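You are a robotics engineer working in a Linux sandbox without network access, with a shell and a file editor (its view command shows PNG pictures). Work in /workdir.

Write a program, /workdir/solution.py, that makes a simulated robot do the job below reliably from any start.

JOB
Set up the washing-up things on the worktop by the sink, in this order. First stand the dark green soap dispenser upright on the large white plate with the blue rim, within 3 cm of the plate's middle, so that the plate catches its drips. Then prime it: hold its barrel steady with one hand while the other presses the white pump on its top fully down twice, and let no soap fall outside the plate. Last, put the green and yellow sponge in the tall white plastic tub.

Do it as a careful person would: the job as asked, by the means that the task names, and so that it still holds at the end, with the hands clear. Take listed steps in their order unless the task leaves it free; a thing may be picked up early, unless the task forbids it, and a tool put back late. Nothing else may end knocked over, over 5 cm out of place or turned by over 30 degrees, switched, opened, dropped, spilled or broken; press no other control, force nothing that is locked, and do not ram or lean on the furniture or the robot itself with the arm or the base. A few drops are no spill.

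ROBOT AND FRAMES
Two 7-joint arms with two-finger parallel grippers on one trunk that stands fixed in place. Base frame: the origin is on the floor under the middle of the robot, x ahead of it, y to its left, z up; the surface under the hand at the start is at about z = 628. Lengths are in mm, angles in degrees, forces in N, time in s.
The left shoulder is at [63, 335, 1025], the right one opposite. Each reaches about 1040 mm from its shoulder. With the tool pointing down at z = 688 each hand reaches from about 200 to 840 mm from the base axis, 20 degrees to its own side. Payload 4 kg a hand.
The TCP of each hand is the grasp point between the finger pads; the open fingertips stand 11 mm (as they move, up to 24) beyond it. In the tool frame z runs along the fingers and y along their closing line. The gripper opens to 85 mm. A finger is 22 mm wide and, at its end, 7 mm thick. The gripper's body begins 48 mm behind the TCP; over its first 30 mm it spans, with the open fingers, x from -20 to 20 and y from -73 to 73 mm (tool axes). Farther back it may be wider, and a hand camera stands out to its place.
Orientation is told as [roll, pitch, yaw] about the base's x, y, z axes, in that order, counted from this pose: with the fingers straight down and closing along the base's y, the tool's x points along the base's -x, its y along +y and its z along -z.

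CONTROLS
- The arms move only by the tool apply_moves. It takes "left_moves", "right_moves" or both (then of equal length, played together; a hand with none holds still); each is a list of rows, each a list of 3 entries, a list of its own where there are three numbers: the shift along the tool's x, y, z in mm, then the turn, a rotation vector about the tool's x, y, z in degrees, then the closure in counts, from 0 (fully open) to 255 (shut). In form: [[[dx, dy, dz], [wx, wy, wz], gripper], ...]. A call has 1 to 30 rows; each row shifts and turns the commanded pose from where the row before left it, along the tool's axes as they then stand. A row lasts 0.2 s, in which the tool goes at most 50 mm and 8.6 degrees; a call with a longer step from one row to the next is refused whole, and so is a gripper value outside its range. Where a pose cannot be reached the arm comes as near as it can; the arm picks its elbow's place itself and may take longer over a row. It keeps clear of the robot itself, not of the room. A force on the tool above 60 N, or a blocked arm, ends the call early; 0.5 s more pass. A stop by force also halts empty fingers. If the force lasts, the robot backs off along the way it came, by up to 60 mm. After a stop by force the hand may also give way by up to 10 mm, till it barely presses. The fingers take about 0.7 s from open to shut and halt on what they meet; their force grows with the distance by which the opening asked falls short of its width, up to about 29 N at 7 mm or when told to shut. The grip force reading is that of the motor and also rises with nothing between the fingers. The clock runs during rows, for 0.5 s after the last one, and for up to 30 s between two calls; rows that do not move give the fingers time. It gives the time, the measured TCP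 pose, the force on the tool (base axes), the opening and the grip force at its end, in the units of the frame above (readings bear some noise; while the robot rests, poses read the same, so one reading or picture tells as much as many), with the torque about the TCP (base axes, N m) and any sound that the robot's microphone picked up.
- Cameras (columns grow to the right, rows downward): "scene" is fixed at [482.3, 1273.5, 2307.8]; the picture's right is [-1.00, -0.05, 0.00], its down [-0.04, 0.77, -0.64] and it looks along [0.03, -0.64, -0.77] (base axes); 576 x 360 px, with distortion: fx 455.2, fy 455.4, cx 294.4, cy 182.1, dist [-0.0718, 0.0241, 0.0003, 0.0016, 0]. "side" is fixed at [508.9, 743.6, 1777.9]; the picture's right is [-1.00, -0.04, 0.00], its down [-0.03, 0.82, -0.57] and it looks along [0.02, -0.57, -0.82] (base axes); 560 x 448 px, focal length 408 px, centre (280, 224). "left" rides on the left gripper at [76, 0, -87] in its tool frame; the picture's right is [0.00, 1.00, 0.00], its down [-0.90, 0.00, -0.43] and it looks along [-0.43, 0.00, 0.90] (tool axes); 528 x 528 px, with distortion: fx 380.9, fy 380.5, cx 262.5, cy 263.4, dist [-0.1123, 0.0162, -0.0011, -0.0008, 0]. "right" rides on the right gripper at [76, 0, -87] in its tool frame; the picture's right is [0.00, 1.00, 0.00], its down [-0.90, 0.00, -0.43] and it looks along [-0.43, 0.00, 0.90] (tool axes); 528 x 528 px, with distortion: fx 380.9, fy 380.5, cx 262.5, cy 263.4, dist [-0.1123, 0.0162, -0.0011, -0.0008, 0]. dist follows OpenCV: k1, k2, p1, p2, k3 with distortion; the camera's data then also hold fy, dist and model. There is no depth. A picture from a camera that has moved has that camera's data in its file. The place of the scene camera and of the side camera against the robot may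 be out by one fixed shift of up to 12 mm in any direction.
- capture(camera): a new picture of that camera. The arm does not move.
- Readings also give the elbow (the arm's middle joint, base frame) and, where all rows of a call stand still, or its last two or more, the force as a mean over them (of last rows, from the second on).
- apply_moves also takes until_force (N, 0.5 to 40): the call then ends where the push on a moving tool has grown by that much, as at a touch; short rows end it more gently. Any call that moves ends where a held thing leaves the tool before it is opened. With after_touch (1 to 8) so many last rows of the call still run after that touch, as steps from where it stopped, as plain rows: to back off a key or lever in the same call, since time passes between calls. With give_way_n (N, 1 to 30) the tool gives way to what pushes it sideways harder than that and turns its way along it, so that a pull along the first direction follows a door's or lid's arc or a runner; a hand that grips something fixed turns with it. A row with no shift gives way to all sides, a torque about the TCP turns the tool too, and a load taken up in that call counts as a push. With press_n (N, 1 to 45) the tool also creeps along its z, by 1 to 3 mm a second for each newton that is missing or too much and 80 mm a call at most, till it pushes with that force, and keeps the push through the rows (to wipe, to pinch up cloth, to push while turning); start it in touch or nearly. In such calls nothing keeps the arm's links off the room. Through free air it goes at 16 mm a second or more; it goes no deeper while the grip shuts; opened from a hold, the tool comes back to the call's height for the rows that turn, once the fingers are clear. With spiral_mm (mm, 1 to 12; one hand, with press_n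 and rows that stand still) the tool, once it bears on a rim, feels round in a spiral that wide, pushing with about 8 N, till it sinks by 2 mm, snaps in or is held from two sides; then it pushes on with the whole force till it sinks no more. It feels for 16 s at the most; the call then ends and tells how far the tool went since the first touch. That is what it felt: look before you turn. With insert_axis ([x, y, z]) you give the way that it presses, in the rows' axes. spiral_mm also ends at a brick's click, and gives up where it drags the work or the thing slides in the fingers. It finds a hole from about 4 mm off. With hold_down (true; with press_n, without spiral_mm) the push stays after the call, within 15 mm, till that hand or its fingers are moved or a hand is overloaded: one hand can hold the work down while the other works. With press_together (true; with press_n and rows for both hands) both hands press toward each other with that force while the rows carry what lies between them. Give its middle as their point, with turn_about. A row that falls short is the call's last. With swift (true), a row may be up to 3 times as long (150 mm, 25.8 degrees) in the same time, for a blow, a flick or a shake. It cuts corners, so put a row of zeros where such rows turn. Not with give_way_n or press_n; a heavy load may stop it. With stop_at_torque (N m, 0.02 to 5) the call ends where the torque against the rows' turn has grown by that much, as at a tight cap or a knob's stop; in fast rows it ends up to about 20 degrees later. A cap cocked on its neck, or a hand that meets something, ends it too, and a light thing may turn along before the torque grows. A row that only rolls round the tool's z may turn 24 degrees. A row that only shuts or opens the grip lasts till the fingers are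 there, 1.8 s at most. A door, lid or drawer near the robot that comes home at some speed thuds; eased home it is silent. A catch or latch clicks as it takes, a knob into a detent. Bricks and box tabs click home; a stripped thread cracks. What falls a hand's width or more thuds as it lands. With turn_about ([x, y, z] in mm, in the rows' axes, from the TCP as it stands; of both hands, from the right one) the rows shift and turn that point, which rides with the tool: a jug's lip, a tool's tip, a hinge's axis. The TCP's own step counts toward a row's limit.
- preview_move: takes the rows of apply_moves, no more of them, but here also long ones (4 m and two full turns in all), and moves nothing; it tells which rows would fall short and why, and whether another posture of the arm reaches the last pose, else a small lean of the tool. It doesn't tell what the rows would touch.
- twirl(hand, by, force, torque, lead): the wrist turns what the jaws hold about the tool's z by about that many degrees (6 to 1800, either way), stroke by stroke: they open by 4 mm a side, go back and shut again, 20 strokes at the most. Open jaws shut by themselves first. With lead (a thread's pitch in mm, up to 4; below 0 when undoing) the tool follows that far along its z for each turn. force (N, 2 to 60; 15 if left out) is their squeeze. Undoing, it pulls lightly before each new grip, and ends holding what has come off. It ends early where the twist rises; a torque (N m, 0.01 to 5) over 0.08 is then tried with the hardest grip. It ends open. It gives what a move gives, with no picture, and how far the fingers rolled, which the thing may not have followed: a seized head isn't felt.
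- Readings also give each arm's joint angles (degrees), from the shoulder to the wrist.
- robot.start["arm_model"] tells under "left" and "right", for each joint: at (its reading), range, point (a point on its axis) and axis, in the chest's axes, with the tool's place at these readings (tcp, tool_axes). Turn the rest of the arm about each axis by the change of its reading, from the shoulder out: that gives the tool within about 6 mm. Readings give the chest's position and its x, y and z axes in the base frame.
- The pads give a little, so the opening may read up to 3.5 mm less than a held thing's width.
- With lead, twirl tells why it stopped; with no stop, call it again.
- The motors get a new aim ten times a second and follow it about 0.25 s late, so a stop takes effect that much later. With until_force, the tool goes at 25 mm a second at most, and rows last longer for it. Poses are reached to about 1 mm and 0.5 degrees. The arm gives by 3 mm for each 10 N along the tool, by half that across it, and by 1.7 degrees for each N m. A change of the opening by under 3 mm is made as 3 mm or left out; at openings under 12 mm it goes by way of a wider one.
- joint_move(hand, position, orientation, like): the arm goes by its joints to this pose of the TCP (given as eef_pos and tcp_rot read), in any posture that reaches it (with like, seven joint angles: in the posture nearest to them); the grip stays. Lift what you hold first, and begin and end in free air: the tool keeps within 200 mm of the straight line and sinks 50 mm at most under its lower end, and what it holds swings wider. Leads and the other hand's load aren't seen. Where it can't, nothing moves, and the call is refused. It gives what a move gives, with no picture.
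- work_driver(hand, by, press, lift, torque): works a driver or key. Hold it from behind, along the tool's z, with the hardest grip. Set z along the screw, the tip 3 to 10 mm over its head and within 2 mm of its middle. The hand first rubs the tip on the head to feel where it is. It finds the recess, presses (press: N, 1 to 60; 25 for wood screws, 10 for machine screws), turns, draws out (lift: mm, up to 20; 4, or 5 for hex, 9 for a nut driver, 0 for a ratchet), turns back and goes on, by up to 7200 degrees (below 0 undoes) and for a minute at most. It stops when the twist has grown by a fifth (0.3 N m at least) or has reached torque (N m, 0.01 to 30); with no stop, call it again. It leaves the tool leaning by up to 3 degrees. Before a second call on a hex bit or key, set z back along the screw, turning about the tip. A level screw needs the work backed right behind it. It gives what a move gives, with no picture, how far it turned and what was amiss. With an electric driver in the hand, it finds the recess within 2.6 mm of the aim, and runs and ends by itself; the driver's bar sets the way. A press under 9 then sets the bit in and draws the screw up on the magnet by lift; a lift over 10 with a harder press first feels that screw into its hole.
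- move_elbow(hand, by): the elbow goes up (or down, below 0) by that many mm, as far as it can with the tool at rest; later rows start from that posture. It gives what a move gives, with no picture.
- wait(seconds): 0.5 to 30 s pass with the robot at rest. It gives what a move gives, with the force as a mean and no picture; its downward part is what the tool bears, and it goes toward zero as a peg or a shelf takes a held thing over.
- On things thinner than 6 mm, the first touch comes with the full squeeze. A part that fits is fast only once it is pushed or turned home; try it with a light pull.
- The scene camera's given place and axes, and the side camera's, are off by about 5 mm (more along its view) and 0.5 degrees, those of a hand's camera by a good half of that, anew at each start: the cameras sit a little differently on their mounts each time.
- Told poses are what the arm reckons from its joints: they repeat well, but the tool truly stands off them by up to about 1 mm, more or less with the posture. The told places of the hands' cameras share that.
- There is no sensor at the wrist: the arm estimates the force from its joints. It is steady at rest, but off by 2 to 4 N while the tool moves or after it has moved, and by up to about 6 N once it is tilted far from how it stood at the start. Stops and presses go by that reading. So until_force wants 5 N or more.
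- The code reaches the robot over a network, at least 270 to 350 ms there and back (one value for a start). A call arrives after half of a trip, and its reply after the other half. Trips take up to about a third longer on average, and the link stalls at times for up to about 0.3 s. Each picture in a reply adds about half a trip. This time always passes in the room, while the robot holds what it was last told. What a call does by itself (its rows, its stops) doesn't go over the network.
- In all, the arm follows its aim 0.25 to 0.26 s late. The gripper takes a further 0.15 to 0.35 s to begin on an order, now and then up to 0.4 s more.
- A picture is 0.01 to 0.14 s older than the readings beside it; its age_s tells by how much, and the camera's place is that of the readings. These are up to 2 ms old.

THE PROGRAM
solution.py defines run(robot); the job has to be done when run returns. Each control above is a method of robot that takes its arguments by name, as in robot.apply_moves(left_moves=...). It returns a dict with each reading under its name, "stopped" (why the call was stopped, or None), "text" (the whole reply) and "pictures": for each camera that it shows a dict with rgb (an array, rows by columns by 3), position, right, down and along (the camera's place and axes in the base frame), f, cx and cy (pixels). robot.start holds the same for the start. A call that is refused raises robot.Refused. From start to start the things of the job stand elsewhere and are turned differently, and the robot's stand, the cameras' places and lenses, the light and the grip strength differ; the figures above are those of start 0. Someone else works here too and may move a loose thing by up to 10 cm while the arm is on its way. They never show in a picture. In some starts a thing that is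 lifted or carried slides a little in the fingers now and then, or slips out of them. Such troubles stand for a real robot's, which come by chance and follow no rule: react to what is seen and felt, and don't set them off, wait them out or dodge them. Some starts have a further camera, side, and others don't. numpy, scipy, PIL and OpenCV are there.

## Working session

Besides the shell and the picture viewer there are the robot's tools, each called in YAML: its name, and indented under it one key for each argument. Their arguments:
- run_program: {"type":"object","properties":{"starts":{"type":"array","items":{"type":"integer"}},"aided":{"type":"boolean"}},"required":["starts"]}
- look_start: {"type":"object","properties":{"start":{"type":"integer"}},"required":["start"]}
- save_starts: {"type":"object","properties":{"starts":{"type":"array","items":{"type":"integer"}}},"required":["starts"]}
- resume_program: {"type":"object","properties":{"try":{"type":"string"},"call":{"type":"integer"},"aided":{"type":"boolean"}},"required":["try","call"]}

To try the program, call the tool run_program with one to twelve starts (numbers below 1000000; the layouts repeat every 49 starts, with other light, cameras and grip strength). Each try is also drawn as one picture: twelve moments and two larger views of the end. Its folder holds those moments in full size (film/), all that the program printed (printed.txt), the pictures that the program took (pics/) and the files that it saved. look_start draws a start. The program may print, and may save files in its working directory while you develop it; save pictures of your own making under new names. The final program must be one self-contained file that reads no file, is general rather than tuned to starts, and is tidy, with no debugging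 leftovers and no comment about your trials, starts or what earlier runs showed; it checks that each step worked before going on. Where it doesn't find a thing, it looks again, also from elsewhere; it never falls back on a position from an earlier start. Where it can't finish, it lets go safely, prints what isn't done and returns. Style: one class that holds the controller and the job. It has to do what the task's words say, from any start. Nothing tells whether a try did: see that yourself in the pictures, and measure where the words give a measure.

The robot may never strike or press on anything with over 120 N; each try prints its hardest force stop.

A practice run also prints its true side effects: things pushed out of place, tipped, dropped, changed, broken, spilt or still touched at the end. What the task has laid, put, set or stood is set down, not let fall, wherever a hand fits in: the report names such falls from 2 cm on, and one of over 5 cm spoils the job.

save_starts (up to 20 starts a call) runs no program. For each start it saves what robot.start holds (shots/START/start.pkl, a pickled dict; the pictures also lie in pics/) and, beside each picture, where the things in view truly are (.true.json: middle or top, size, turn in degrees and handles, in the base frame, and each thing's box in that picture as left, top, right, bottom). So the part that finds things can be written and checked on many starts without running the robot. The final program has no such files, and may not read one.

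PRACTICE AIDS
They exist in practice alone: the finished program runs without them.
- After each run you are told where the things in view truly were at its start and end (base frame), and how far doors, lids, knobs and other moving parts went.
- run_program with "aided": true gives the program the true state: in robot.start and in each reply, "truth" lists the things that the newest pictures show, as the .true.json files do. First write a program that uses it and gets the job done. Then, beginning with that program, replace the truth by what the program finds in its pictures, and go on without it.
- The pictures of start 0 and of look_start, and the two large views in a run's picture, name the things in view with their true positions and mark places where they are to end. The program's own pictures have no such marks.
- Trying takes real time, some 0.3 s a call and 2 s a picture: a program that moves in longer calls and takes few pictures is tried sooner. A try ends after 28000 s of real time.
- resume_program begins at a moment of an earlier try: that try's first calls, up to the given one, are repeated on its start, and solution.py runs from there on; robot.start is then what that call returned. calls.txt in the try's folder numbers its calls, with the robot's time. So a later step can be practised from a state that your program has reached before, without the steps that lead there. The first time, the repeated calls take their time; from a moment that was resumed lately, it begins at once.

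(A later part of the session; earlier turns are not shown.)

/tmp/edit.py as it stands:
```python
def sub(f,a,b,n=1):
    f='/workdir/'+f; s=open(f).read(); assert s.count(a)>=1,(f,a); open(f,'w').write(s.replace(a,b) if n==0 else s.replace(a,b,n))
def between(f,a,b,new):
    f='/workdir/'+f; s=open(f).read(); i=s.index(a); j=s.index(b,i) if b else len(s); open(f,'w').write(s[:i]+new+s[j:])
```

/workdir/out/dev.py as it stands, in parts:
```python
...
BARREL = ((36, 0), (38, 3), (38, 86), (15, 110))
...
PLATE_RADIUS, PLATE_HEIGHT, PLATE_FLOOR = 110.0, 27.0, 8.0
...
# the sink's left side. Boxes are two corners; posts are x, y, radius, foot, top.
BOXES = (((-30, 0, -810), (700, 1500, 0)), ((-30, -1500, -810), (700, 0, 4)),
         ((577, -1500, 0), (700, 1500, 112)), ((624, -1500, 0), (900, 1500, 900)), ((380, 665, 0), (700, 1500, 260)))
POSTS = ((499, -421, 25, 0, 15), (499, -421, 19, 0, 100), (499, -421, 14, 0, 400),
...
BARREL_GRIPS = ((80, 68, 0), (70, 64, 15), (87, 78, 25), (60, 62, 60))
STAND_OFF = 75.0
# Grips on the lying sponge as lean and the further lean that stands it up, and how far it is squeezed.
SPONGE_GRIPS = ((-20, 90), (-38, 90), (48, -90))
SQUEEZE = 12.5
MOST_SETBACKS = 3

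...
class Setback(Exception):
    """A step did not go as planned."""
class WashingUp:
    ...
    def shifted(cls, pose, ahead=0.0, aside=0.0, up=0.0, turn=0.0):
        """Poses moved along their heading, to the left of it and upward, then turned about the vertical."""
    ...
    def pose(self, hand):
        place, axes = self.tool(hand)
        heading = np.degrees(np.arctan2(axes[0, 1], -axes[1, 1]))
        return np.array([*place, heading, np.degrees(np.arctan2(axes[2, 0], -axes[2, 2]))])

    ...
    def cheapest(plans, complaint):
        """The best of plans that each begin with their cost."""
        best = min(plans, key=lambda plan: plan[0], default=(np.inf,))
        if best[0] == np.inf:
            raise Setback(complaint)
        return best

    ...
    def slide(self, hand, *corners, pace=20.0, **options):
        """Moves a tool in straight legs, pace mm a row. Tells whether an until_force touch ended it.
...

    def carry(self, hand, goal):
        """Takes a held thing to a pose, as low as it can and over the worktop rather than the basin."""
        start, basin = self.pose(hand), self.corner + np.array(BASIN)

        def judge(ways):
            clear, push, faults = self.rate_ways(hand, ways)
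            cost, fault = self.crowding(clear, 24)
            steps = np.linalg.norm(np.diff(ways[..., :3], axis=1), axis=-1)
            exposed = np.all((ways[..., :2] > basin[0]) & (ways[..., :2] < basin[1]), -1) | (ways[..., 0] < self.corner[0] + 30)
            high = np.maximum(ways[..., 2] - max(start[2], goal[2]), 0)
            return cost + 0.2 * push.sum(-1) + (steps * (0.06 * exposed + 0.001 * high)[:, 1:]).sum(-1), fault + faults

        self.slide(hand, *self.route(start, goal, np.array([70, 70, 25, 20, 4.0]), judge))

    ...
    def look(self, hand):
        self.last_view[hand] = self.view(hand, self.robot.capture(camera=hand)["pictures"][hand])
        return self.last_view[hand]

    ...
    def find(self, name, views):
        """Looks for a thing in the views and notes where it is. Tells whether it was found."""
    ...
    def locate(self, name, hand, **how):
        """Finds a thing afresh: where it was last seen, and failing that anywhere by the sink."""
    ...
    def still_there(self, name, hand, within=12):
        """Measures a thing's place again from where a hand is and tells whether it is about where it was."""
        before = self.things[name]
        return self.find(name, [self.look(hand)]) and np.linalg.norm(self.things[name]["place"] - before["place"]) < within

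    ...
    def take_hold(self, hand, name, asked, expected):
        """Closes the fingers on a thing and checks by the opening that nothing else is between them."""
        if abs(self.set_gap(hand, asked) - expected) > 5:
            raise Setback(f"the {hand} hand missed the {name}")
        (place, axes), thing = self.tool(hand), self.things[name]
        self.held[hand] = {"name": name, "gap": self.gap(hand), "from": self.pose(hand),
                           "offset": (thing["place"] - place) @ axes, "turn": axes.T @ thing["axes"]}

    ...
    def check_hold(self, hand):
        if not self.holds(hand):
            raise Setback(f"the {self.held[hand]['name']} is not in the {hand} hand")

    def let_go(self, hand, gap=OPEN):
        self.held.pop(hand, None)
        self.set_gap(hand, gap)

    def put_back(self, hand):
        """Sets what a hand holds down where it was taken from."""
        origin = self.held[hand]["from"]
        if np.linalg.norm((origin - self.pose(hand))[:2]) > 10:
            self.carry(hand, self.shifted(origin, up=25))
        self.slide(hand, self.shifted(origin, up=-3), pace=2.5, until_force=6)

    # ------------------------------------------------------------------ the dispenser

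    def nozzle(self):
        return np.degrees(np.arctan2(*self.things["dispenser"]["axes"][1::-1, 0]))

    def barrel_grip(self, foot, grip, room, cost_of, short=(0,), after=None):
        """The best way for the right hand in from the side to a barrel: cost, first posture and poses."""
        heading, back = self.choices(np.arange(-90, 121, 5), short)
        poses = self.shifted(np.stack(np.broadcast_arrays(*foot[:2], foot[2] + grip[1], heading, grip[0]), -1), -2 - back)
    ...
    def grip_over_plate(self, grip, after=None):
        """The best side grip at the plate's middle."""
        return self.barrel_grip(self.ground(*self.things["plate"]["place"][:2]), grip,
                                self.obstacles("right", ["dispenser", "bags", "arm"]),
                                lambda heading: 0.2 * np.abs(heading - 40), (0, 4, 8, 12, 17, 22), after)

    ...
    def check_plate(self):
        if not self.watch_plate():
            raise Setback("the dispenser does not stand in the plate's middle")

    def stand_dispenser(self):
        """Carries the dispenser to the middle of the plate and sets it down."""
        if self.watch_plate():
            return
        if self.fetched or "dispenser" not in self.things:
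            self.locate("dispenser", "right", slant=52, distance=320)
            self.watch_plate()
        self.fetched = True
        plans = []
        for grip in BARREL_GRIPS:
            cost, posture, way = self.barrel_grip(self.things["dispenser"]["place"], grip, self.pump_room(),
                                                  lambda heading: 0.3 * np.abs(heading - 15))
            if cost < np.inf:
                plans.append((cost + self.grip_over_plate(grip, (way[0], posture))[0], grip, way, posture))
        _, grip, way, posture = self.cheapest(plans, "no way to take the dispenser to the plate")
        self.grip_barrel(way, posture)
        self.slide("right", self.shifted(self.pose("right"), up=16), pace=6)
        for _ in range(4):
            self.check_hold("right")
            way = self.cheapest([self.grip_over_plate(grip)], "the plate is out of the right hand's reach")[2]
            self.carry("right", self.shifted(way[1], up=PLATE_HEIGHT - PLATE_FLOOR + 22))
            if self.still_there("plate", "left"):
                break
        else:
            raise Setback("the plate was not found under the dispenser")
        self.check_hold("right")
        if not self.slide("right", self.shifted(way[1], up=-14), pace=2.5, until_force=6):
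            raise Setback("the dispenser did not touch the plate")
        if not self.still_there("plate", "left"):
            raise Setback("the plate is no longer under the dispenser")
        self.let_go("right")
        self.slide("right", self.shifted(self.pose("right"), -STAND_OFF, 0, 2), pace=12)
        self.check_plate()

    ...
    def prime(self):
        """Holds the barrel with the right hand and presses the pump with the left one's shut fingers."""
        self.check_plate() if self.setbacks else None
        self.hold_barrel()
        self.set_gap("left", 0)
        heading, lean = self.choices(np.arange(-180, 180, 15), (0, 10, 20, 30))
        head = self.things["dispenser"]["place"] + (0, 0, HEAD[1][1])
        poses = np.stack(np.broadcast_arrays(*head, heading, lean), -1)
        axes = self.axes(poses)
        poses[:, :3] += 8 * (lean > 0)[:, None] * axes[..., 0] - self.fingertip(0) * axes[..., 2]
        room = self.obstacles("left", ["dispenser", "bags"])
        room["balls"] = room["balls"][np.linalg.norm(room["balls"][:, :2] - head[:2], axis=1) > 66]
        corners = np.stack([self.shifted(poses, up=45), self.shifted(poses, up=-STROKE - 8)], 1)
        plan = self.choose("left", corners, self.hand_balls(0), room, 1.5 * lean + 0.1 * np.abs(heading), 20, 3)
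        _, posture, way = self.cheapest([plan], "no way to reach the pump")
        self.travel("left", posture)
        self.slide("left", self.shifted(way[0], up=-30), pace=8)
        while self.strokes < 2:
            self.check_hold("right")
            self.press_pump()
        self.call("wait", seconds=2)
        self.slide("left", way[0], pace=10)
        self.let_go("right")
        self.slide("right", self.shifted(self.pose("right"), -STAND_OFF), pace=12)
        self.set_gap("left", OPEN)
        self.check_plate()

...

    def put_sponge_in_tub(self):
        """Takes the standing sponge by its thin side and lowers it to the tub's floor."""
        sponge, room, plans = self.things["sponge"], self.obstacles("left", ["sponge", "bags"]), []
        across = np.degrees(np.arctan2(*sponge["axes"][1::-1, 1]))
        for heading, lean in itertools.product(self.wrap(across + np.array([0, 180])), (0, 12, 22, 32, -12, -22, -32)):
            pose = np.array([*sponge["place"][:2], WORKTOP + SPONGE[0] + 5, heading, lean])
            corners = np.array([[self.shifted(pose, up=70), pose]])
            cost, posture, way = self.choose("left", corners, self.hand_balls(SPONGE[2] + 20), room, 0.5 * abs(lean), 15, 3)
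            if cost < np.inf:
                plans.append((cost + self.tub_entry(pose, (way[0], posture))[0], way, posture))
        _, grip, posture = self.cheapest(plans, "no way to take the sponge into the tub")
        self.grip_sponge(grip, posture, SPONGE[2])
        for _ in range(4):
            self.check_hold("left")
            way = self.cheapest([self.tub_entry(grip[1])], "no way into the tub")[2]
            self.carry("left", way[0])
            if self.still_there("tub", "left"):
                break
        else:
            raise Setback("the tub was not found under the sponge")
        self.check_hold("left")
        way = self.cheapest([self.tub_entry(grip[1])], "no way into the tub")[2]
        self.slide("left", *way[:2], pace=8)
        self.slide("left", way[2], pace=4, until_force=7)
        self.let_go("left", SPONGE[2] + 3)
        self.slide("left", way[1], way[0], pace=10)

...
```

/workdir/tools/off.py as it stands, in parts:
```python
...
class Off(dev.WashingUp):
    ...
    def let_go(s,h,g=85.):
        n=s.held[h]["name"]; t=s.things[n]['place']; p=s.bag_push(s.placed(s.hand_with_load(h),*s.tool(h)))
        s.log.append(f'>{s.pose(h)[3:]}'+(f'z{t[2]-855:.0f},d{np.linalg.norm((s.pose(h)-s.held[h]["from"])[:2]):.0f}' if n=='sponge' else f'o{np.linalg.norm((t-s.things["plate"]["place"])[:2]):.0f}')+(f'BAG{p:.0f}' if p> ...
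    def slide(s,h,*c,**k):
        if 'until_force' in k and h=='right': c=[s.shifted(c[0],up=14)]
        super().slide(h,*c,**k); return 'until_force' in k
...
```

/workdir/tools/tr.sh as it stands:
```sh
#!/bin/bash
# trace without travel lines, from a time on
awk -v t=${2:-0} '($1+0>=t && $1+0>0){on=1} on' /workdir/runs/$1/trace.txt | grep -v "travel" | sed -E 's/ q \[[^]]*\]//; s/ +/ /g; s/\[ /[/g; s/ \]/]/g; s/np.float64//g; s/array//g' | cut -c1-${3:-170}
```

```bash
cd /workdir/tools && cat edit.py && python - <<'EOF'
from edit import *
H='../src/00_head.py'; M='../src/30_move.py'; J='../src/50_job.py'
sub(H,'((577, -1500, 0), (700, 1500, 112))','((SILL, -1500, 0), (700, 1500, 115))')
sub(H,'BOXES = (((-30','SILL = 566.0\nBOXES = (((-30')
sub(H,'STAND_OFF = 75.0\n','STAND_OFF = 75.0\n# Farther from its shoulder than this, an arm sinks under the dispenser\'s weight.\nLOADED_REACH = 955.0\n')
sub(M,'''            return cost + 0.2 * push.sum(-1) + (steps''','''            cost += 0.2 * push.sum(-1) + self.overreach(hand, ways).sum(-1)
            return cost + (steps''')
sub(M,'''    def carry(self, hand, goal):''','''    def overreach(self, hand, pose):
        """How far poses lie beyond the reach of a loaded arm."""
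        return np.maximum(np.linalg.norm(pose[..., :2] - self.arms[hand]["point"][1, :2], axis=-1) - LOADED_REACH, 0)

    def carry(self, hand, goal):''')
sub(J,'"from": self.pose(hand),','"rest": self.pose(hand),')
between(J,'    def put_back(self, hand):','    # ------------------------------------------------------------------ the dispenser','''    def set_down(self, hand, pose):
        """Lowers a held thing to the pose at which it should stand, or till it is firmly borne."""
        hanging = self.state[f"{hand}_wrist_force"][2]
        for _ in range(6):
            touched = self.slide(hand, self.shifted(pose, up=-5), pace=2.5, until_force=6)
            if not touched or self.pose(hand)[2] < pose[2] + 2 or self.state[f"{hand}_wrist_force"][2] > hanging + 10:
                return
        raise Setback(f"the {hand} hand did not get down")

    def put_back(self, hand):
        """Sets what a hand holds down at the last place known to be free for it."""
        rest = self.held[hand]["rest"]
        if np.linalg.norm((rest - self.pose(hand))[:2]) > 10:
            self.carry(hand, self.shifted(rest, up=20))
        self.set_down(hand, rest)

''')
between(J,'''        self.slide("right", self.shifted(self.pose("right"), up=16), pace=6)''','''        self.let_go("right")
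        self.slide("right", self.shifted(self.pose("right"), -STAND_OFF, 0, 2)''','''        self.lift_dispenser()
        for _ in range(4):
            if self.lower_onto_plate(grip):
                break
        else:
            raise Setback("the plate does not stay under the dispenser")
''')
sub(J,'''    def stand_dispenser(self):''','''    def lift_dispenser(self):
        """Lifts the dispenser, drawing it out from under the lip of the window sill if need be."""
        rest = self.pose("right")
        rest[0] -= max(self.things["dispenser"]["place"][0] + BARREL[1][0] + 6 - self.corner[0] - SILL, 0)
        self.held["right"]["rest"] = rest
        self.slide("right", self.shifted(rest, up=4), self.shifted(rest, up=16), pace=4)

    def lower_onto_plate(self, grip):
        """Brings the held dispenser to the plate's middle. Tells whether the plate stayed there meanwhile.

        The arm cannot hover at the end of its reach, so to a far plate it comes down the plate's slope.
        """
        self.check_hold("right")
        rest = self.cheapest([self.grip_over_plate(grip)], "the plate is out of the right hand's reach")[2][1]
        back, hover = self.overreach("right", rest), PLATE_HEIGHT - PLATE_FLOOR + 22
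        ramp = [self.shifted(rest, -back, 0, hover)]
        if back:
            ramp += [self.shifted(rest, -back, 0, min(10 + back / 3, hover)), self.shifted(rest, up=7)]
        self.carry("right", ramp[0])
        if not self.still_there("plate", "left"):
            return False
        self.check_hold("right")
        if back:
            self.slide("right", *ramp[1:], pace=5)
        self.set_down("right", rest)
        if not self.still_there("plate", "left"):
            self.slide("right", *ramp[::-1], pace=5)
            return False
        return True

    def stand_dispenser(self):''')
sub(J,'''            if self.still_there("tub", "left"):
                break
        else:
            raise Setback("the tub was not found under the sponge")''','''            if self.tub_has_stayed():
                break
        else:
            raise Setback("the tub does not stay under the sponge")''')
sub(J,'''    def put_sponge_in_tub(self):''','''    def tub_has_stayed(self):
        """Whether the tub is still where it was. If the sponge's hand sees too little of it, the other one looks."""
        before = self.things["tub"]
        if not self.find("tub", [self.look("left")]):
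            self.locate("tub", "right", slant=50, distance=420)
        if np.linalg.norm(self.things["tub"]["place"] - before["place"]) > 8:
            return False
        self.things["tub"] = before
        return True

    def put_sponge_in_tub(self):''')
sub(J,'''        self.check_plate() if self.setbacks else None
''','''        if self.setbacks:
            self.check_plate()
''')
sub('off.py','s.held[h]["from"]','s.held[h]["rest"]')
sub('off.py',"s.shifted(c[0],up=14)","s.shifted(c[0],up=5)")
sub(H,'MOST_SETBACKS = 3','MOST_SETBACKS = 4')
EOF
cd .. && tools/build.sh "" out/dev.py && python tools/off.py 21 37 43 39 0 46 && tools/build.sh tools/dbg.py
```

```text
def sub(f,a,b,n=1):
    f='/workdir/'+f; s=open(f).read(); assert s.count(a)>=1,(f,a); open(f,'w').write(s.replace(a,b) if n==0 else s.replace(a,b,n))
def between(f,a,b,new):
    f='/workdir/'+f; s=open(f).read(); i=s.index(a); j=s.index(b,i) if b else len(s); open(f,'w').write(s[:i]+new+s[j:])
21 ok 68 7s d[15 70] >[45 70]o0 d[45 70] P[0 20] >[45 70]o0 s[84 48] >[84 -42]z2,d36 s[-6 22] >[-6 22]z10,d381
37 ok 83 7s d[-15 87] >[60 87]o12 d[-105  -0] >[45 -0]o12 d[60 80] P[0 0] >[60 80]o12 s[91 48] >[71 -42]z2,d35 s[161 -32] >[131 -32]z14,d366BAG19
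43 ok 68 7s d[15 70] >[45 70]o0 d[45 70] P[0 20] >[45 70]o0 s[8 -20] >[-112  70]z2,d50 s[-22 12] >[-22 12]z10,d419
39 ok 77 8s d[35 70] >[60 70]o0 d[-24  0] >[25 -0]o0 d[60 70] P[0 0] >[60 70]o0 s[-12 -20] >[-72 70]z2,d25 s[18 12] >[18 12]z10,d255
0 ok 82 8s d[30 70] >[50 70]o0 d[18 0] >[-110  0]o0 d[55 70] P[0 0] >[55 70]o0 s[3 -38] >[63 52]z3,d17 s[-27 12] >[-27 12]z10,d403
46 ok 82 7s d[-40 80] >[50 80]o0 d[-35  0] >[-120  0]o0 d[45 70] P[0 0] >[45 70]o0 s[-78 -20] >[-98 70]z2,d107 s[-8 -32] >[112 -32]z14,d464BAG17Traceback (most recent call last):
  File "<stdin>", line 3, in <module>
  File "/workdir/tools/edit.py", line 2, in sub
    f='/workdir/'+f; s=open(f).read(); assert s.count(a)>=1,(f,a); open(f,'w').write(s.replace(a,b) if n==0 else s.replace(a,b,n))
                       ~~~~^^^
FileNotFoundError: [Errno 2] No such file or directory: '/workdir/../src/00_head.py'
```

```bash
cd /workdir/tools && python - <<'EOF'
from edit import *
H='src/00_head.py'; M='src/30_move.py'; J='src/50_job.py'
sub(H,'((577, -1500, 0), (700, 1500, 112))','((SILL, -1500, 0), (700, 1500, 115))')
sub(H,'BOXES = (((-30','SILL = 566.0\nBOXES = (((-30')
sub(H,'STAND_OFF = 75.0\n','STAND_OFF = 75.0\n# Farther from its shoulder than this, an arm sinks under the dispenser\'s weight.\nLOADED_REACH = 955.0\n')
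sub(M,'''            return cost + 0.2 * push.sum(-1) + (steps''','''            cost += 0.2 * push.sum(-1) + self.overreach(hand, ways).sum(-1)
            return cost + (steps''')
sub(M,'''    def carry(self, hand, goal):''','''    def overreach(self, hand, pose):
        """How far poses lie beyond the reach of a loaded arm."""
        return np.maximum(np.linalg.norm(pose[..., :2] - self.arms[hand]["point"][1, :2], axis=-1) - LOADED_REACH, 0)

    def carry(self, hand, goal):''')
sub(J,'"from": self.pose(hand),','"rest": self.pose(hand),')
between(J,'    def put_back(self, hand):','    # ------------------------------------------------------------------ the dispenser','''    def set_down(self, hand, pose):
        """Lowers a held thing to the pose at which it should stand, or till it is firmly borne."""
        hanging = self.state[f"{hand}_wrist_force"][2]
        for _ in range(6):
            touched = self.slide(hand, self.shifted(pose, up=-5), pace=2.5, until_force=6)
            if not touched or self.pose(hand)[2] < pose[2] + 2 or self.state[f"{hand}_wrist_force"][2] > hanging + 10:
                return
        raise Setback(f"the {hand} hand did not get down")

    def put_back(self, hand):
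        """Sets what a hand holds down at the last place known to be free for it."""
        rest = self.held[hand]["rest"]
        if np.linalg.norm((rest - self.pose(hand))[:2]) > 10:
            self.carry(hand, self.shifted(rest, up=20))
        self.set_down(hand, rest)

''')
between(J,'''        self.slide("right", self.shifted(self.pose("right"), up=16), pace=6)''','''        self.let_go("right")
        self.slide("right", self.shifted(self.pose("right"), -STAND_OFF, 0, 2)''','''        self.lift_dispenser()
        for _ in range(4):
            if self.lower_onto_plate(grip):
                break
        else:
            raise Setback("the plate does not stay under the dispenser")
''')
sub(J,'''    def stand_dispenser(self):''','''    def lift_dispenser(self):
        """Lifts the dispenser, drawing it out from under the lip of the window sill if need be."""
        rest = self.pose("right")
        rest[0] -= max(self.things["dispenser"]["place"][0] + BARREL[1][0] + 6 - self.corner[0] - SILL, 0)
        self.held["right"]["rest"] = rest
        self.slide("right", self.shifted(rest, up=4), self.shifted(rest, up=16), pace=4)

    def lower_onto_plate(self, grip):
        """Brings the held dispenser to the plate's middle. Tells whether the plate stayed there meanwhile.

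        The arm cannot hover at the end of its reach, so to a far plate it comes down the plate's slope.
        """
        self.check_hold("right")
        rest = self.cheapest([self.grip_over_plate(grip)], "the plate is out of the right hand's reach")[2][1]
        back, hover = self.overreach("right", rest), PLATE_HEIGHT - PLATE_FLOOR + 22
        ramp = [self.shifted(rest, -back, 0, hover)]
        if back:
            ramp += [self.shifted(rest, -back, 0, min(10 + back / 3, hover)), self.shifted(rest, up=7)]
        self.carry("right", ramp[0])
        if not self.still_there("plate", "left"):
            return False
        self.check_hold("right")
        if back:
            self.slide("right", *ramp[1:], pace=5)
        self.set_down("right", rest)
        if not self.still_there("plate", "left"):
            self.slide("right", *ramp[::-1], pace=5)
            return False
        return True

    def stand_dispenser(self):''')
sub(J,'''            if self.still_there("tub", "left"):
                break
        else:
            raise Setback("the tub was not found under the sponge")''','''            if self.tub_has_stayed():
                break
        else:
            raise Setback("the tub does not stay under the sponge")''')
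sub(J,'''    def put_sponge_in_tub(self):''','''    def tub_has_stayed(self):
        """Whether the tub is still where it was. If the sponge's hand sees too little of it, the other one looks."""
        before = self.things["tub"]
        if not self.find("tub", [self.look("left")]):
            self.locate("tub", "right", slant=50, distance=420)
        if np.linalg.norm(self.things["tub"]["place"] - before["place"]) > 8:
            return False
        self.things["tub"] = before
        return True

    def put_sponge_in_tub(self):''')
sub(J,'''        self.check_plate() if self.setbacks else None
''','''        if self.setbacks:
            self.check_plate()
''')
sub('tools/off.py','s.held[h]["from"]','s.held[h]["rest"]')
sub('tools/off.py',"s.shifted(c[0],up=14)","s.shifted(c[0],up=5)")
sub(H,'MOST_SETBACKS = 3','MOST_SETBACKS = 4')
EOF
cd .. && tools/build.sh "" out/dev.py && python tools/off.py 21 37 43 39 0 46 && tools/build.sh tools/dbg.py
```

```text
21 ok 68 7s d[10 70] >[45 70]o0 d[50 70] P[0 20] >[50 70]o0 s[84 48] >[84 -42]z2,d36 s[-6 22] >[-6 22]z10,d381
37 ok 84 7s d[-15 87] >[60 87]o12 d[-105  -0] >[45 -0]o12 d[60 80] P[0 0] >[60 80]o12 s[91 48] >[71 -42]z2,d35 s[161 -32] >[131 -32]z14,d366BAG19
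43 ok 69 6s d[15 70] >[45 70]o0 d[45 70] P[0 20] >[45 70]o0 s[8 -20] >[-112  70]z2,d50 s[-22 12] >[-22 12]z10,d419
39 ok 68 7s d[30 70] >[60 70]o0 d[40 70] P[0 0] >[40 70]o0 s[-12 -20] >[-72 70]z2,d25 s[18 12] >[18 12]z10,d255
0 ok 82 7s d[15 87] >[40 87]o0 d[23 0] >[-110  0]o0 d[55 70] P[0 0] >[55 70]o0 s[3 -38] >[63 52]z3,d17 s[-27 12] >[-27 12]z10,d403
46 ok 82 7s d[-40 80] >[50 80]o0 d[-35  0] >[-120  0]o0 d[45 70] P[0 0] >[45 70]o0 s[-78 -20] >[-98 70]z2,d107 s[-8 -32] >[112 -32]z14,d464BAG17
```

run_program:
  starts: [184,168,193,141,137,52,53,55,56,60]

```text
start 184: the program ran to its end; ended at 366 s after 171 calls; force stops 0; side effects: none; picture: runs/013_start184/film.png
truly, at the start (base frame, mm): dish soap dispenser middle [815.0, -160.0, 875.0], turned -90.0 degrees; dinner plate middle [598.0, 563.0, 824.0], turned 90.0 degrees; soap pump middle [806.0, -160.0, 965.0], slid to -0.0 (shut 0.0, open 14.0); sponge middle [586.0, 295.0, 826.0]; white tub middle [802.0, 12.0, 875.0], turned 105.0 degrees; muddy lime middle [420.0, 192.0, 828.0], turned -90.0 degrees; bag of lemons middle [794.0, -248.0, 1236.0], turned -90.0 degrees; muddy lime middle [470.0, 252.0, 829.0], turned -90.0 degrees; bag of chayote middle [795.0, -70.0, 1234.0], turned -90.0 degrees
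truly, at the end (base frame, mm): dish soap dispenser middle [590.0, 553.0, 879.0], turned 134.0 degrees; dinner plate middle [598.0, 563.0, 824.0], turned 90.0 degrees; soap pump middle [597.0, 560.0, 969.0], slid to -0.0 (shut 0.0, open 14.0); sponge middle [805.0, 8.0, 861.0]; white tub middle [800.0, 14.0, 875.0], turned 104.0 degrees; bag of chayote middle [797.0, -70.0, 1234.0], turned -92.0 degrees; tall glass middle [700.0, 161.0, 868.0], turned -90.0 degrees; bag of lemons middle [794.0, -252.0, 1236.0], turned -91.0 degrees; muddy lime middle [470.0, 252.0, 829.0], turned -90.0 degrees; muddy lime middle [420.0, 192.0, 828.0], turned -90.0 degrees; rice bowl middle [815.0, -282.0, 842.0], turned -90.0 degrees
truly, parts that move: soap pump slides from 0 (shut) to 14 (open) mm: -0 at the start, -0 to 14 on the way, -0 at the end; sink tap spout turns from 0 (shut) to 60 (open) degrees: 0 at the start, 0 to 0 on the way, 0 at the end; sink tap lever turns from 0 (shut) to 40 (open) degrees: -0 at the start, -0 to -0 on the way, -0 at the end; top window-side drawer slides from 0 (shut) to 360 (open) mm: -0 at the start, -0 to -0 on the way, -0 at the end; tomato ketchup bottle flip lid turns from 0 (shut) to 150 (open) degrees: -0 at the start, -0 to -0 on the way, -0 at the end
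Setback: the sponge is not to be seen in the tub.
Setback: no way to take the sponge into the tub.
Setback: no way to take the sponge into the tub.
Setback: no way to take the sponge into the tub.
Not finished: the sponge is not in the tub

start 168: the program ran to its end; ended at 364 s after 170 calls; force stops 0; side effects: muddy lime was pushed out of place; muddy lime was pushed out of place; plate was pushed out of place; picture: runs/013_start168/film.png
truly, at the start (base frame, mm): dish soap dispenser middle [832.0, -96.0, 875.0], turned 151.0 degrees; dinner plate middle [755.0, 411.0, 824.0], turned 160.0 degrees; soap pump middle [837.0, -88.0, 965.0], slid to -0.0 (shut 0.0, open 14.0); sponge middle [486.0, 372.0, 826.0]; white tub middle [805.0, 181.0, 875.0], turned -90.0 degrees; muddy lime middle [420.0, 201.0, 828.0], turned -90.0 degrees; muddy lime middle [470.0, 261.0, 829.0], turned -90.0 degrees; bag of chayote middle [795.0, -70.0, 1234.0], turned -90.0 degrees
truly, at the end (base frame, mm): dish soap dispenser middle [669.0, 23.0, 879.0], turned 175.0 degrees; dinner plate middle [670.0, 23.0, 824.0], turned -153.0 degrees; soap pump middle [670.0, 32.0, 969.0], slid to -0.0 (shut 0.0, open 14.0); sponge middle [814.0, 181.0, 861.0]; white tub middle [805.0, 181.0, 875.0], turned -90.0 degrees; bag of chayote middle [795.0, -70.0, 1234.0], turned -90.0 degrees; tall glass middle [701.0, 163.0, 868.0], turned -85.0 degrees; bag of lemons middle [794.0, -248.0, 1236.0], turned -90.0 degrees; muddy lime middle [412.0, 186.0, 828.0], turned -76.0 degrees; muddy lime middle [443.0, 247.0, 829.0], turned -139.0 degrees
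truly, parts that move: soap pump slides from 0 (shut) to 14 (open) mm: -0 at the start, -0 to 14 on the way, -0 at the end; sink tap spout turns from 0 (shut) to 60 (open) degrees: 0 at the start, 0 to 0 on the way, 0 at the end; sink tap lever turns from 0 (shut) to 40 (open) degrees: -0 at the start, -0 to -0 on the way, -0 at the end
Setback: the dispenser is no longer where it was.
Setback: the right hand did not get down.
Setback while clearing the hands: the right hand did not get down.
Done.

start 193: the program ran to its end; ended at 85 s after 48 calls; force stops 0; side effects: none; picture: runs/013_start193/film.png
truly, at the start (base frame, mm): dish soap dispenser middle [772.0, -501.0, 875.0], turned 145.0 degrees; dinner plate middle [587.0, 191.0, 824.0], turned 126.0 degrees; soap pump middle [777.0, -494.0, 965.0], slid to -0.0 (shut 0.0, open 14.0); sponge middle [296.0, 83.0, 826.0]; white tub middle [714.0, -91.0, 875.0], turned 2.0 degrees; muddy lime middle [372.0, 10.0, 829.0], turned -90.0 degrees; tall glass middle [602.0, -81.0, 868.0], turned -90.0 degrees; muddy lime middle [322.0, -50.0, 828.0], turned -90.0 degrees; bag of chayote middle [745.0, -170.0, 1234.0], turned -90.0 degrees
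truly, at the end (base frame, mm): dish soap dispenser middle [772.0, -501.0, 875.0], turned 145.0 degrees; dinner plate middle [587.0, 191.0, 824.0], turned 126.0 degrees; soap pump middle [777.0, -494.0, 965.0], slid to -0.0 (shut 0.0, open 14.0); sponge middle [296.0, 83.0, 826.0]; white tub middle [714.0, -91.0, 875.0], turned 2.0 degrees; rice bowl middle [765.0, -382.0, 842.0], turned -90.0 degrees; bag of lemons middle [744.0, -348.0, 1236.0], turned -90.0 degrees; bag of chayote middle [745.0, -170.0, 1234.0], turned -90.0 degrees; sink tap lever middle [787.0, -614.0, 883.0], turned to -0.0 degrees (shut 0.0, open 40.0); tall glass middle [602.0, -81.0, 868.0], turned -90.0 degrees; sink tap spout middle [692.0, -612.0, 1154.0], turned to 0.0 degrees (shut 0.0, open 60.0); noodle bowl middle [610.0, -293.0, 668.0], turned -90.0 degrees; small plate middle [460.0, -430.0, 639.0], turned -90.0 degrees; rice bowl middle [440.0, -272.0, 656.0], turned -90.0 degrees; muddy lime middle [372.0, 10.0, 829.0], turned -90.0 degrees; opened fish sauce bottle cap middle [720.0, 560.0, 1004.0], turned -90.0 degrees
truly, parts that move: soap pump slides from 0 (shut) to 14 (open) mm: -0 at the start, -0 to -0 on the way, -0 at the end; sink tap spout turns from 0 (shut) to 60 (open) degrees: 0 at the start, 0 to 0 on the way, 0 at the end; sink tap lever turns from 0 (shut) to 40 (open) degrees: -0 at the start, -0 to -0 on the way, -0 at the end
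Setback: no way to take the dispenser to the plate.
Setback: no way to take the dispenser to the plate.
Setback: no way to take the dispenser to the plate.
Setback: no way to take the dispenser to the plate.
Not finished: the dispenser is not on the plate; the dispenser is not primed; the sponge is not in the tub

start 141: the program ran to its end; ended at 272 s after 126 calls; force stops 0; side effects: none; picture: runs/013_start141/film.png
truly, at the start (base frame, mm): dish soap dispenser middle [804.0, -139.0, 875.0], turned 139.0 degrees; dinner plate middle [764.0, 386.0, 824.0], turned -52.0 degrees; soap pump middle [810.0, -132.0, 965.0], slid to -0.0 (shut 0.0, open 14.0); sponge middle [385.0, 190.0, 826.0]; white tub middle [784.0, 119.0, 875.0], turned -1.0 degrees; muddy lime middle [470.0, 100.0, 829.0], turned -90.0 degrees; muddy lime middle [420.0, 40.0, 828.0], turned -90.0 degrees; sink tap spout middle [742.0, -562.0, 1154.0], turned to 0.0 degrees (shut 0.0, open 60.0)
truly, at the end (base frame, mm): dish soap dispenser middle [764.0, 387.0, 879.0], turned 170.0 degrees; dinner plate middle [764.0, 386.0, 824.0], turned -52.0 degrees; soap pump middle [766.0, 396.0, 969.0], slid to -0.0 (shut 0.0, open 14.0); sponge middle [787.0, 120.0, 861.0]; white tub middle [784.0, 119.0, 875.0], turned -1.0 degrees; opened fish sauce bottle cap middle [770.0, 610.0, 1004.0], turned -90.0 degrees; opened fish sauce bottle middle [770.0, 610.0, 910.0], turned -90.0 degrees; muddy lime middle [420.0, 40.0, 828.0], turned -90.0 degrees; mung bean jar lid middle [760.0, 730.0, 915.0], turned -90.0 degrees
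truly, parts that move: soap pump slides from 0 (shut) to 14 (open) mm: -0 at the start, -0 to 14 on the way, -0 at the end; sink tap spout turns from 0 (shut) to 60 (open) degrees: 0 at the start, 0 to 0 on the way, 0 at the end; sink tap lever turns from 0 (shut) to 40 (open) degrees: -0 at the start, -0 to -0 on the way, -0 at the end; top window-side drawer slides from 0 (shut) to 360 (open) mm: -0 at the start, -0 to -0 on the way, -0 at the end; tomato ketchup bottle flip lid turns from 0 (shut) to 150 (open) degrees: -0 at the start, -0 to -0 on the way, -0 at the end
Done.

start 137: the program ran to its end; ended at 263 s after 114 calls; force stops 0; side effects: none; picture: runs/013_start137/film.png
truly, at the start (base frame, mm): dish soap dispenser middle [767.0, -102.0, 875.0], turned 41.0 degrees; dinner plate middle [558.0, 520.0, 824.0], turned 2.0 degrees; soap pump middle [773.0, -109.0, 965.0], slid to -0.0 (shut 0.0, open 14.0); sponge middle [515.0, 223.0, 826.0]; white tub middle [758.0, 283.0, 875.0], turned 114.0 degrees; sink tap spout middle [692.0, -512.0, 1154.0], turned to 0.0 degrees (shut 0.0, open 60.0); muddy lime middle [370.0, 139.0, 828.0], turned -90.0 degrees; muddy lime middle [420.0, 199.0, 829.0], turned -90.0 degrees; sink tap lever middle [787.0, -514.0, 883.0], turned to -0.0 degrees (shut 0.0, open 40.0); bag of lemons middle [744.0, -248.0, 1236.0], turned -90.0 degrees
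truly, at the end (base frame, mm): dish soap dispenser middle [558.0, 519.0, 879.0], turned 71.0 degrees; dinner plate middle [558.0, 520.0, 824.0], turned 2.0 degrees; soap pump middle [567.0, 516.0, 969.0], slid to -0.0 (shut 0.0, open 14.0); sponge middle [763.0, 284.0, 861.0]; white tub middle [758.0, 283.0, 875.0], turned 114.0 degrees; opened fish sauce bottle cap middle [720.0, 660.0, 1004.0], turned -90.0 degrees; dish brush middle [350.0, 560.0, 830.0], turned -85.0 degrees; opened fish sauce bottle middle [720.0, 660.0, 910.0], turned -90.0 degrees; mung bean jar lid middle [710.0, 780.0, 915.0], turned -90.0 degrees; bag of lemons middle [744.0, -248.0, 1236.0], turned -90.0 degrees; muddy lime middle [370.0, 139.0, 828.0], turned -90.0 degrees; bag of chayote middle [745.0, -70.0, 1234.0], turned -90.0 degrees; mung bean jar middle [710.0, 780.0, 865.0], turned -90.0 degrees; muddy lime middle [420.0, 199.0, 829.0], turned -90.0 degrees
truly, parts that move: soap pump slides from 0 (shut) to 14 (open) mm: -0 at the start, -0 to 14 on the way, -0 at the end; sink tap spout turns from 0 (shut) to 60 (open) degrees: 0 at the start, 0 to 0 on the way, 0 at the end; sink tap lever turns from 0 (shut) to 40 (open) degrees: -0 at the start, -0 to -0 on the way, -0 at the end; top window-side drawer slides from 0 (shut) to 360 (open) mm: -0 at the start, -0 to -0 on the way, -0 at the end; tomato ketchup bottle flip lid turns from 0 (shut) to 150 (open) degrees: -0 at the start, -0 to -0 on the way, -0 at the end
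Done.

start 52: the program ran to its end; ended at 307 s after 133 calls; force stops 0; side effects: soap tipped; plate was pushed out of place; picture: runs/013_start52/film.png
truly, at the start (base frame, mm): dish soap dispenser middle [764.0, -154.0, 875.0], turned -134.0 degrees; dinner plate middle [587.0, 340.0, 824.0], turned -179.0 degrees; soap pump middle [757.0, -148.0, 965.0], slid to -0.0 (shut 0.0, open 14.0); sponge middle [284.0, 208.0, 826.0]; white tub middle [755.0, 55.0, 875.0], turned -90.0 degrees; sink tap spout middle [692.0, -562.0, 1154.0], turned to 0.0 degrees (shut 0.0, open 60.0); muddy lime middle [420.0, 135.0, 829.0], turned -90.0 degrees; muddy lime middle [370.0, 75.0, 828.0], turned -90.0 degrees
truly, at the end (base frame, mm): dish soap dispenser middle [767.0, -153.0, 851.0], turned -27.0 degrees; dinner plate middle [555.0, 249.0, 824.0], turned 163.0 degrees; soap pump middle [806.0, -71.0, 851.0], slid to -0.0 (shut 0.0, open 14.0); sponge middle [284.0, 208.0, 826.0]; white tub middle [760.0, 55.0, 875.0], turned -90.0 degrees; tall glass middle [662.0, 35.0, 868.0], turned -61.0 degrees; noodle bowl middle [610.0, -243.0, 668.0], turned -90.0 degrees; rice bowl middle [765.0, -332.0, 842.0], turned -90.0 degrees; rice bowl middle [440.0, -222.0, 656.0], turned -90.0 degrees; bag of chayote middle [745.0, -120.0, 1234.0], turned -90.0 degrees; muddy lime middle [370.0, 75.0, 828.0], turned -90.0 degrees; muddy lime middle [420.0, 135.0, 829.0], turned -90.0 degrees; bag of lemons middle [744.0, -298.0, 1236.0], turned -90.0 degrees; small plate middle [460.0, -380.0, 639.0], turned -90.0 degrees; dish brush middle [350.0, 510.0, 830.0], turned -85.0 degrees; opened fish sauce bottle cap middle [720.0, 610.0, 1004.0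], turned -90.0 degrees
truly, parts that move: soap pump slides from 0 (shut) to 14 (open) mm: -0 at the start, -0 to 14 on the way, -0 at the end; sink tap spout turns from 0 (shut) to 60 (open) degrees: 0 at the start, 0 to 0 on the way, 0 at the end; sink tap lever turns from 0 (shut) to 40 (open) degrees: -0 at the start, -0 to -0 on the way, -0 at the end; top window-side drawer slides from 0 (shut) to 360 (open) mm: -0 at the start, -0 to -0 on the way, -0 at the end
Setback: the right hand did not get down.
Setback while clearing the hands: the right hand did not get down.
Setback: the right hand did not get down.
Setback while clearing the hands: the right hand did not get down.
Setback: the dispenser was not found.
Setback: the right hand missed the dispenser.
Not finished: the dispenser is not on the plate; the dispenser is not primed; the sponge is not in the tub

start 53: the program ran to its end; ended at 198 s after 91 calls; force stops 0; side effects: none; picture: runs/013_start53/film.png
truly, at the start (base frame, mm): dish soap dispenser middle [749.0, -137.0, 875.0], turned 170.0 degrees; dinner plate middle [538.0, 439.0, 824.0], turned -98.0 degrees; soap pump middle [751.0, -128.0, 965.0], slid to -0.0 (shut 0.0, open 14.0); sponge middle [298.0, 264.0, 826.0]; white tub middle [725.0, 214.0, 875.0], turned -86.0 degrees; sink tap spout middle [692.0, -562.0, 1154.0], turned to 0.0 degrees (shut 0.0, open 60.0); muddy lime middle [370.0, 116.0, 828.0], turned -90.0 degrees; muddy lime middle [420.0, 176.0, 829.0], turned -90.0 degrees
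truly, at the end (base frame, mm): dish soap dispenser middle [535.0, 441.0, 879.0], turned -161.0 degrees; dinner plate middle [538.0, 439.0, 824.0], turned -98.0 degrees; soap pump middle [532.0, 449.0, 969.0], slid to -0.0 (shut 0.0, open 14.0); sponge middle [298.0, 264.0, 826.0]; white tub middle [725.0, 214.0, 875.0], turned -86.0 degrees; dish brush middle [350.0, 510.0, 830.0], turned -85.0 degrees; muddy lime middle [420.0, 176.0, 829.0], turned -90.0 degrees; muddy lime middle [370.0, 116.0, 828.0], turned -90.0 degrees; top window-side drawer middle [435.0, 262.0, 608.0], slid to -0.0 (shut 0.0, open 360.0); opened fish sauce bottle cap middle [720.0, 610.0, 1004.0], turned -90.0 degrees; opened fish sauce bottle middle [720.0, 610.0, 910.0], turned -90.0 degrees; tall glass middle [650.0, 85.0, 868.0], turned -90.0 degrees; mung bean jar middle [710.0, 730.0, 865.0], turned -90.0 degrees; mung bean jar lid middle [710.0, 730.0, 915.0], turned -90.0 degrees
truly, parts that move: soap pump slides from 0 (shut) to 14 (open) mm: -0 at the start, -0 to -0 on the way, -0 at the end; sink tap spout turns from 0 (shut) to 60 (open) degrees: 0 at the start, 0 to 0 on the way, 0 at the end; sink tap lever turns from 0 (shut) to 40 (open) degrees: -0 at the start, -0 to -0 on the way, -0 at the end; top window-side drawer slides from 0 (shut) to 360 (open) mm: -0 at the start, -0 to -0 on the way, -0 at the end; tomato ketchup bottle flip lid turns from 0 (shut) to 150 (open) degrees: -0 at the start, -0 to -0 on the way, -0 at the end
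Setback: the dispenser is no longer where it was.
Setback: the dispenser does not stand in the plate's middle.
Setback: the dispenser does not stand in the plate's middle.
Setback: the dispenser does not stand in the plate's middle.
Not finished: the dispenser is not on the plate; the dispenser is not primed; the sponge is not in the tub

start 55: the program ran to its end; ended at 316 s after 137 calls; force stops 0; side effects: none; picture: runs/013_start55/film.png
truly, at the start (base frame, mm): dish soap dispenser middle [758.0, -137.0, 875.0], turned -12.0 degrees; dinner plate middle [640.0, 394.0, 824.0], turned 43.0 degrees; soap pump middle [756.0, -146.0, 965.0], slid to -0.0 (shut 0.0, open 14.0); sponge middle [355.0, 311.0, 826.0]; white tub middle [755.0, 121.0, 875.0], turned -90.0 degrees; sink tap spout middle [692.0, -562.0, 1154.0], turned to 0.0 degrees (shut 0.0, open 60.0); muddy lime middle [370.0, 141.0, 828.0], turned -90.0 degrees; muddy lime middle [420.0, 201.0, 829.0], turned -90.0 degrees
truly, at the end (base frame, mm): dish soap dispenser middle [641.0, 390.0, 879.0], turned 125.0 degrees; dinner plate middle [640.0, 394.0, 824.0], turned 43.0 degrees; soap pump middle [648.0, 395.0, 969.0], slid to -0.0 (shut 0.0, open 14.0); sponge middle [759.0, 120.0, 861.0]; white tub middle [755.0, 121.0, 875.0], turned -90.0 degrees; opened fish sauce bottle cap middle [720.0, 610.0, 1004.0], turned -90.0 degrees; opened fish sauce bottle middle [720.0, 610.0, 910.0], turned -90.0 degrees; tall glass middle [650.0, 110.0, 868.0], turned -90.0 degrees; muddy lime middle [420.0, 201.0, 829.0], turned -90.0 degrees; dish brush middle [350.0, 510.0, 830.0], turned -85.0 degrees; bag of lemons middle [744.0, -298.0, 1236.0], turned -90.0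 degrees; mung bean jar lid middle [710.0, 730.0, 915.0], turned -90.0 degrees; bag of chayote middle [745.0, -120.0, 1234.0], turned -90.0 degrees
truly, parts that move: soap pump slides from 0 (shut) to 14 (open) mm: -0 at the start, -0 to 14 on the way, -0 at the end; sink tap spout turns from 0 (shut) to 60 (open) degrees: 0 at the start, 0 to 0 on the way, 0 at the end; sink tap lever turns from 0 (shut) to 40 (open) degrees: -0 at the start, -0 to -0 on the way, -0 at the end; top window-side drawer slides from 0 (shut) to 360 (open) mm: -0 at the start, -0 to -0 on the way, -0 at the end
Done.

start 56: the program ran to its end; ended at 308 s after 131 calls; force stops 0; side effects: none; picture: runs/013_start56/film.png
truly, at the start (base frame, mm): dish soap dispenser middle [815.0, -145.0, 875.0], turned 16.0 degrees; dinner plate middle [617.0, 351.0, 824.0], turned 75.0 degrees; soap pump middle [818.0, -154.0, 965.0], slid to -0.0 (shut 0.0, open 14.0); sponge middle [358.0, 148.0, 826.0]; white tub middle [805.0, 18.0, 875.0], turned 112.0 degrees; muddy lime middle [393.0, 0.0, 828.0], turned -90.0 degrees; muddy lime middle [443.0, 60.0, 829.0], turned -90.0 degrees
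truly, at the end (base frame, mm): dish soap dispenser middle [615.0, 352.0, 879.0], turned 127.0 degrees; dinner plate middle [617.0, 351.0, 824.0], turned 75.0 degrees; soap pump middle [622.0, 358.0, 969.0], slid to -0.0 (shut 0.0, open 14.0); sponge middle [807.0, 16.0, 861.0]; white tub middle [804.0, 18.0, 875.0], turned 111.0 degrees; opened fish sauce bottle cap middle [770.0, 610.0, 1004.0], turned -90.0 degrees; muddy lime middle [393.0, 0.0, 828.0], turned -90.0 degrees; dish brush middle [400.0, 510.0, 830.0], turned -85.0 degrees; opened fish sauce bottle middle [770.0, 610.0, 910.0], turned -90.0 degrees; muddy lime middle [443.0, 60.0, 829.0], turned -90.0 degrees
truly, parts that move: soap pump slides from 0 (shut) to 14 (open) mm: -0 at the start, -0 to 14 on the way, -0 at the end; sink tap spout turns from 0 (shut) to 60 (open) degrees: 0 at the start, 0 to 0 on the way, 0 at the end; sink tap lever turns from 0 (shut) to 40 (open) degrees: -0 at the start, -0 to -0 on the way, -0 at the end; top window-side drawer slides from 0 (shut) to 360 (open) mm: -0 at the start, -0 to -0 on the way, -0 at the end
Done.

start 60: the program ran to its end; ended at 294 s after 129 calls; force stops 0; side effects: spilled 5 ml or g; something was spilt; picture: runs/013_start60/film.png
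truly, at the start (base frame, mm): dish soap dispenser middle [755.0, -201.0, 875.0], turned -120.0 degrees; dinner plate middle [547.0, 276.0, 824.0], turned 14.0 degrees; soap pump middle [747.0, -196.0, 965.0], slid to -0.0 (shut 0.0, open 14.0); sponge middle [310.0, 241.0, 826.0]; white tub middle [578.0, 55.0, 875.0], turned -170.0 degrees; muddy lime middle [383.0, 10.0, 829.0], turned -90.0 degrees; muddy lime middle [333.0, -50.0, 828.0], turned -90.0 degrees; sink tap spout middle [692.0, -612.0, 1154.0], turned to 0.0 degrees (shut 0.0, open 60.0); tall glass middle [613.0, -81.0, 868.0], turned -90.0 degrees
truly, at the end (base frame, mm): dish soap dispenser middle [544.0, 279.0, 879.0], turned 155.0 degrees; dinner plate middle [547.0, 276.0, 824.0], turned 14.0 degrees; soap pump middle [548.0, 287.0, 969.0], slid to -0.0 (shut 0.0, open 14.0); sponge middle [579.0, 55.0, 861.0]; white tub middle [578.0, 55.0, 875.0], turned -170.0 degrees; dish brush middle [350.0, 460.0, 830.0], turned -85.0 degrees; opened fish sauce bottle cap middle [720.0, 560.0, 1004.0], turned -90.0 degrees; bag of lemons middle [744.0, -342.0, 1236.0], turned -90.0 degrees; muddy lime middle [333.0, -50.0, 828.0], turned -90.0 degrees; muddy lime middle [383.0, 10.0, 829.0], turned -90.0 degrees; opened fish sauce bottle middle [720.0, 560.0, 910.0], turned -90.0 degrees
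truly, parts that move: soap pump slides from 0 (shut) to 14 (open) mm: -0 at the start, -0 to 14 on the way, -0 at the end; sink tap spout turns from 0 (shut) to 60 (open) degrees: 0 at the start, 0 to 0 on the way, 0 at the end; sink tap lever turns from 0 (shut) to 40 (open) degrees: -0 at the start, -0 to -0 on the way, -0 at the end; top window-side drawer slides from 0 (shut) to 360 (open) mm: -0 at the start, -0 to -0 on the way, -0 at the end
Done.
```

```bash
cd /workdir; tools/tr.sh 013_start52 50 130 | head -50
```

```text
look 8 left
 find plate True [585.7 338.4 810.] 0.93 
 on plate None
look 9 right
 find dispenser True [764.5 -153.7 814.] 0.8 (59, ([0., 0., 1.]))
62.9 stand_dispenser/grip_barrel/slide r [761.1 -154.5 877.1 34.9 70.] F [-2.4, -2.1, -1.0] g 85.2 0.1 
64.8 grip_barrel/take_hold/set_gap r [761.3 -155.3 878.4 34.9 70.] F [-2.2, -1.7, -1.2] g 73.2 36.4 
66.8 stand_dispenser/lift_dispenser/slide r [761.4 -154.9 893.5 34.9 70.] F [-1.1, -1.2, -5.9] g 72.9 34.7 
72.2 lower_onto_plate/carry/slide r [534.2 31. 927.1 43.9 69.2] F [-0.8, -1.6, -4.0] g 72.9 35.7 
77.1 lower_onto_plate/carry/slide r [584.9 336.3 922.7 40.2 69.9] F [-1.2, -0.7, -4.3] g 72.9 35.4 
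look 10 left
 find plate True [585.5 338.4 810.] 0.74 
82.3 lower_onto_plate/set_down/slide r [583.1 337.6 886.8 40.3 70.2] F [-1.8, -1.3, -2.9] g 72.9 35.2 stopped in row 19 (right han
84.0 lower_onto_plate/set_down/slide r [583.2 336.7 886.8 39.8 70.2] F [-2.2, -1.1, -3.0] g 72.9 34.9 stopped in row 4 (right hand
85.6 lower_onto_plate/set_down/slide r [583.5 337.1 886.7 39.6 70.4] F [-1.5, -0.5, -2.3] g 72.9 35.1 stopped in row 4 (right hand
87.2 lower_onto_plate/set_down/slide r [583.4 336.8 886.8 40.2 70.1] F [-0.9, -2.0, -1.8] g 72.9 35.6 stopped in row 4 (right hand
88.8 lower_onto_plate/set_down/slide r [583.2 336.8 886.9 40.1 70.] F [-1.3, -1.5, -2.0] g 72.9 35.7 stopped in row 4 (right hand)
90.3 lower_onto_plate/set_down/slide r [583.3 336.8 887. 40. 69.8] F [-1.6, -1.1, -1.7] g 72.9 35.8 stopped in row 4 (right hand):
RECOVER the right hand did not get down stand_dispenser/lower_onto_plate/set_down
91.4 recover/let_go/set_gap l [535.5 337.8 1146.7 0.6 15.2] F [0.0, 0.4, 0.6] g 85.2 0.1 
97.6 put_back/carry/slide r [524.9 38.8 912.5 30. 68.8] F [-2.4, -0.9, -5.3] g 72.9 36.3 
101.8 put_back/carry/slide r [762.2 -154.8 899.6 34.9 70.1] F [-2.6, -0.3, -5.8] g 72.3 34.4 
104.4 put_back/set_down/slide r [761.2 -154.6 885.9 34.9 70.] F [-1.3, -0.7, -3.2] g 72.3 34.4 stopped in row 9 (right hand): the 
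106.0 put_back/set_down/slide r [761.2 -154.3 885.2 34.9 70.] F [-1.2, -1.0, -2.3] g 72.3 34.1 stopped in row 4 (right hand): the 
107.6 put_back/set_down/slide r [762.3 -155. 885.3 34.9 70.] F [-1.8, -1.0, -2.8] g 72.3 35.0 stopped in row 3 (right hand): the f
109.1 put_back/set_down/slide r [761. -154.5 885.1 35. 70.1] F [-1.4, -1.3, -2.4] g 72.3 33.9 stopped in row 3 (right hand): the f
110.6 put_back/set_down/slide r [761.5 -154.9 885.3 34.9 70.1] F [-1.1, -1.1, -1.9] g 72.3 34.0 stopped in row 3 (right hand): the
112.0 put_back/set_down/slide r [761.7 -154.8 885.5 34.9 70.1] F [-0.9, -0.8, -2.4] g 72.3 35.1 stopped in row 3 (right hand): the
113.5 recover/let_go/set_gap r [761.8 -154.8 885.8 34.9 70.1] F [-1.7, -0.4, -0.7] g 85.2 0.1 
116.6 recover/back_off/slide r [696.5 -201.6 910.8 34.9 70.1] F [-1.9, 0.2, -2.1] g 85.2 0.1 
look 11 left
 find plate True [550.9 249.2 810.] 0.97 
look 12 left
 find plate True [550.5 248.8 810.] 0.96 
 on plate None
look 13 right
 find dispenser True [762.7 -154.2 814.] 0.83 (135, ([0., 0., 1.]))
look 14 left
 find plate True [550.7 248.9 810.] 0.96 
 on plate None
look 15 right
 find dispenser True [764.2 -152.2 814.] 0.81 (60, ([0., 0., 1.]))
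149.1 stand_dispenser/grip_barrel/slide r [761.1 -155.1 878.9 40.3 70.] F [-2.6, -0.5, 0.2] g 85.2 0.1 
151.0 grip_barrel/take_hold/set_gap r [760.8 -155.2 878.9 40.2 70.] F [-2.9, -0.9, 0.3] g 73.2 36.8 
153.0 stand_dispenser/lift_dispenser/slide r [761.2 -154.8 894.9 40.3 70.] F [-2.0, -0.8, -5.8] g 73.2 36.1 
161.0 lower_onto_plate/carry/slide r [551. 247.8 921.2 59.8 70.1] F [-2.5, -3.2, -5.6] g 72.0 35.3 
look 16 left
 find plate True [570.6 268.1 810.] 0.74 
164.8 lower_onto_plate/carry/slide r [569.9 265.8 922.8 55.3 70.] F [-3.4, -1.8, -5.1] g 72.0 36.1 
look 17 left
```

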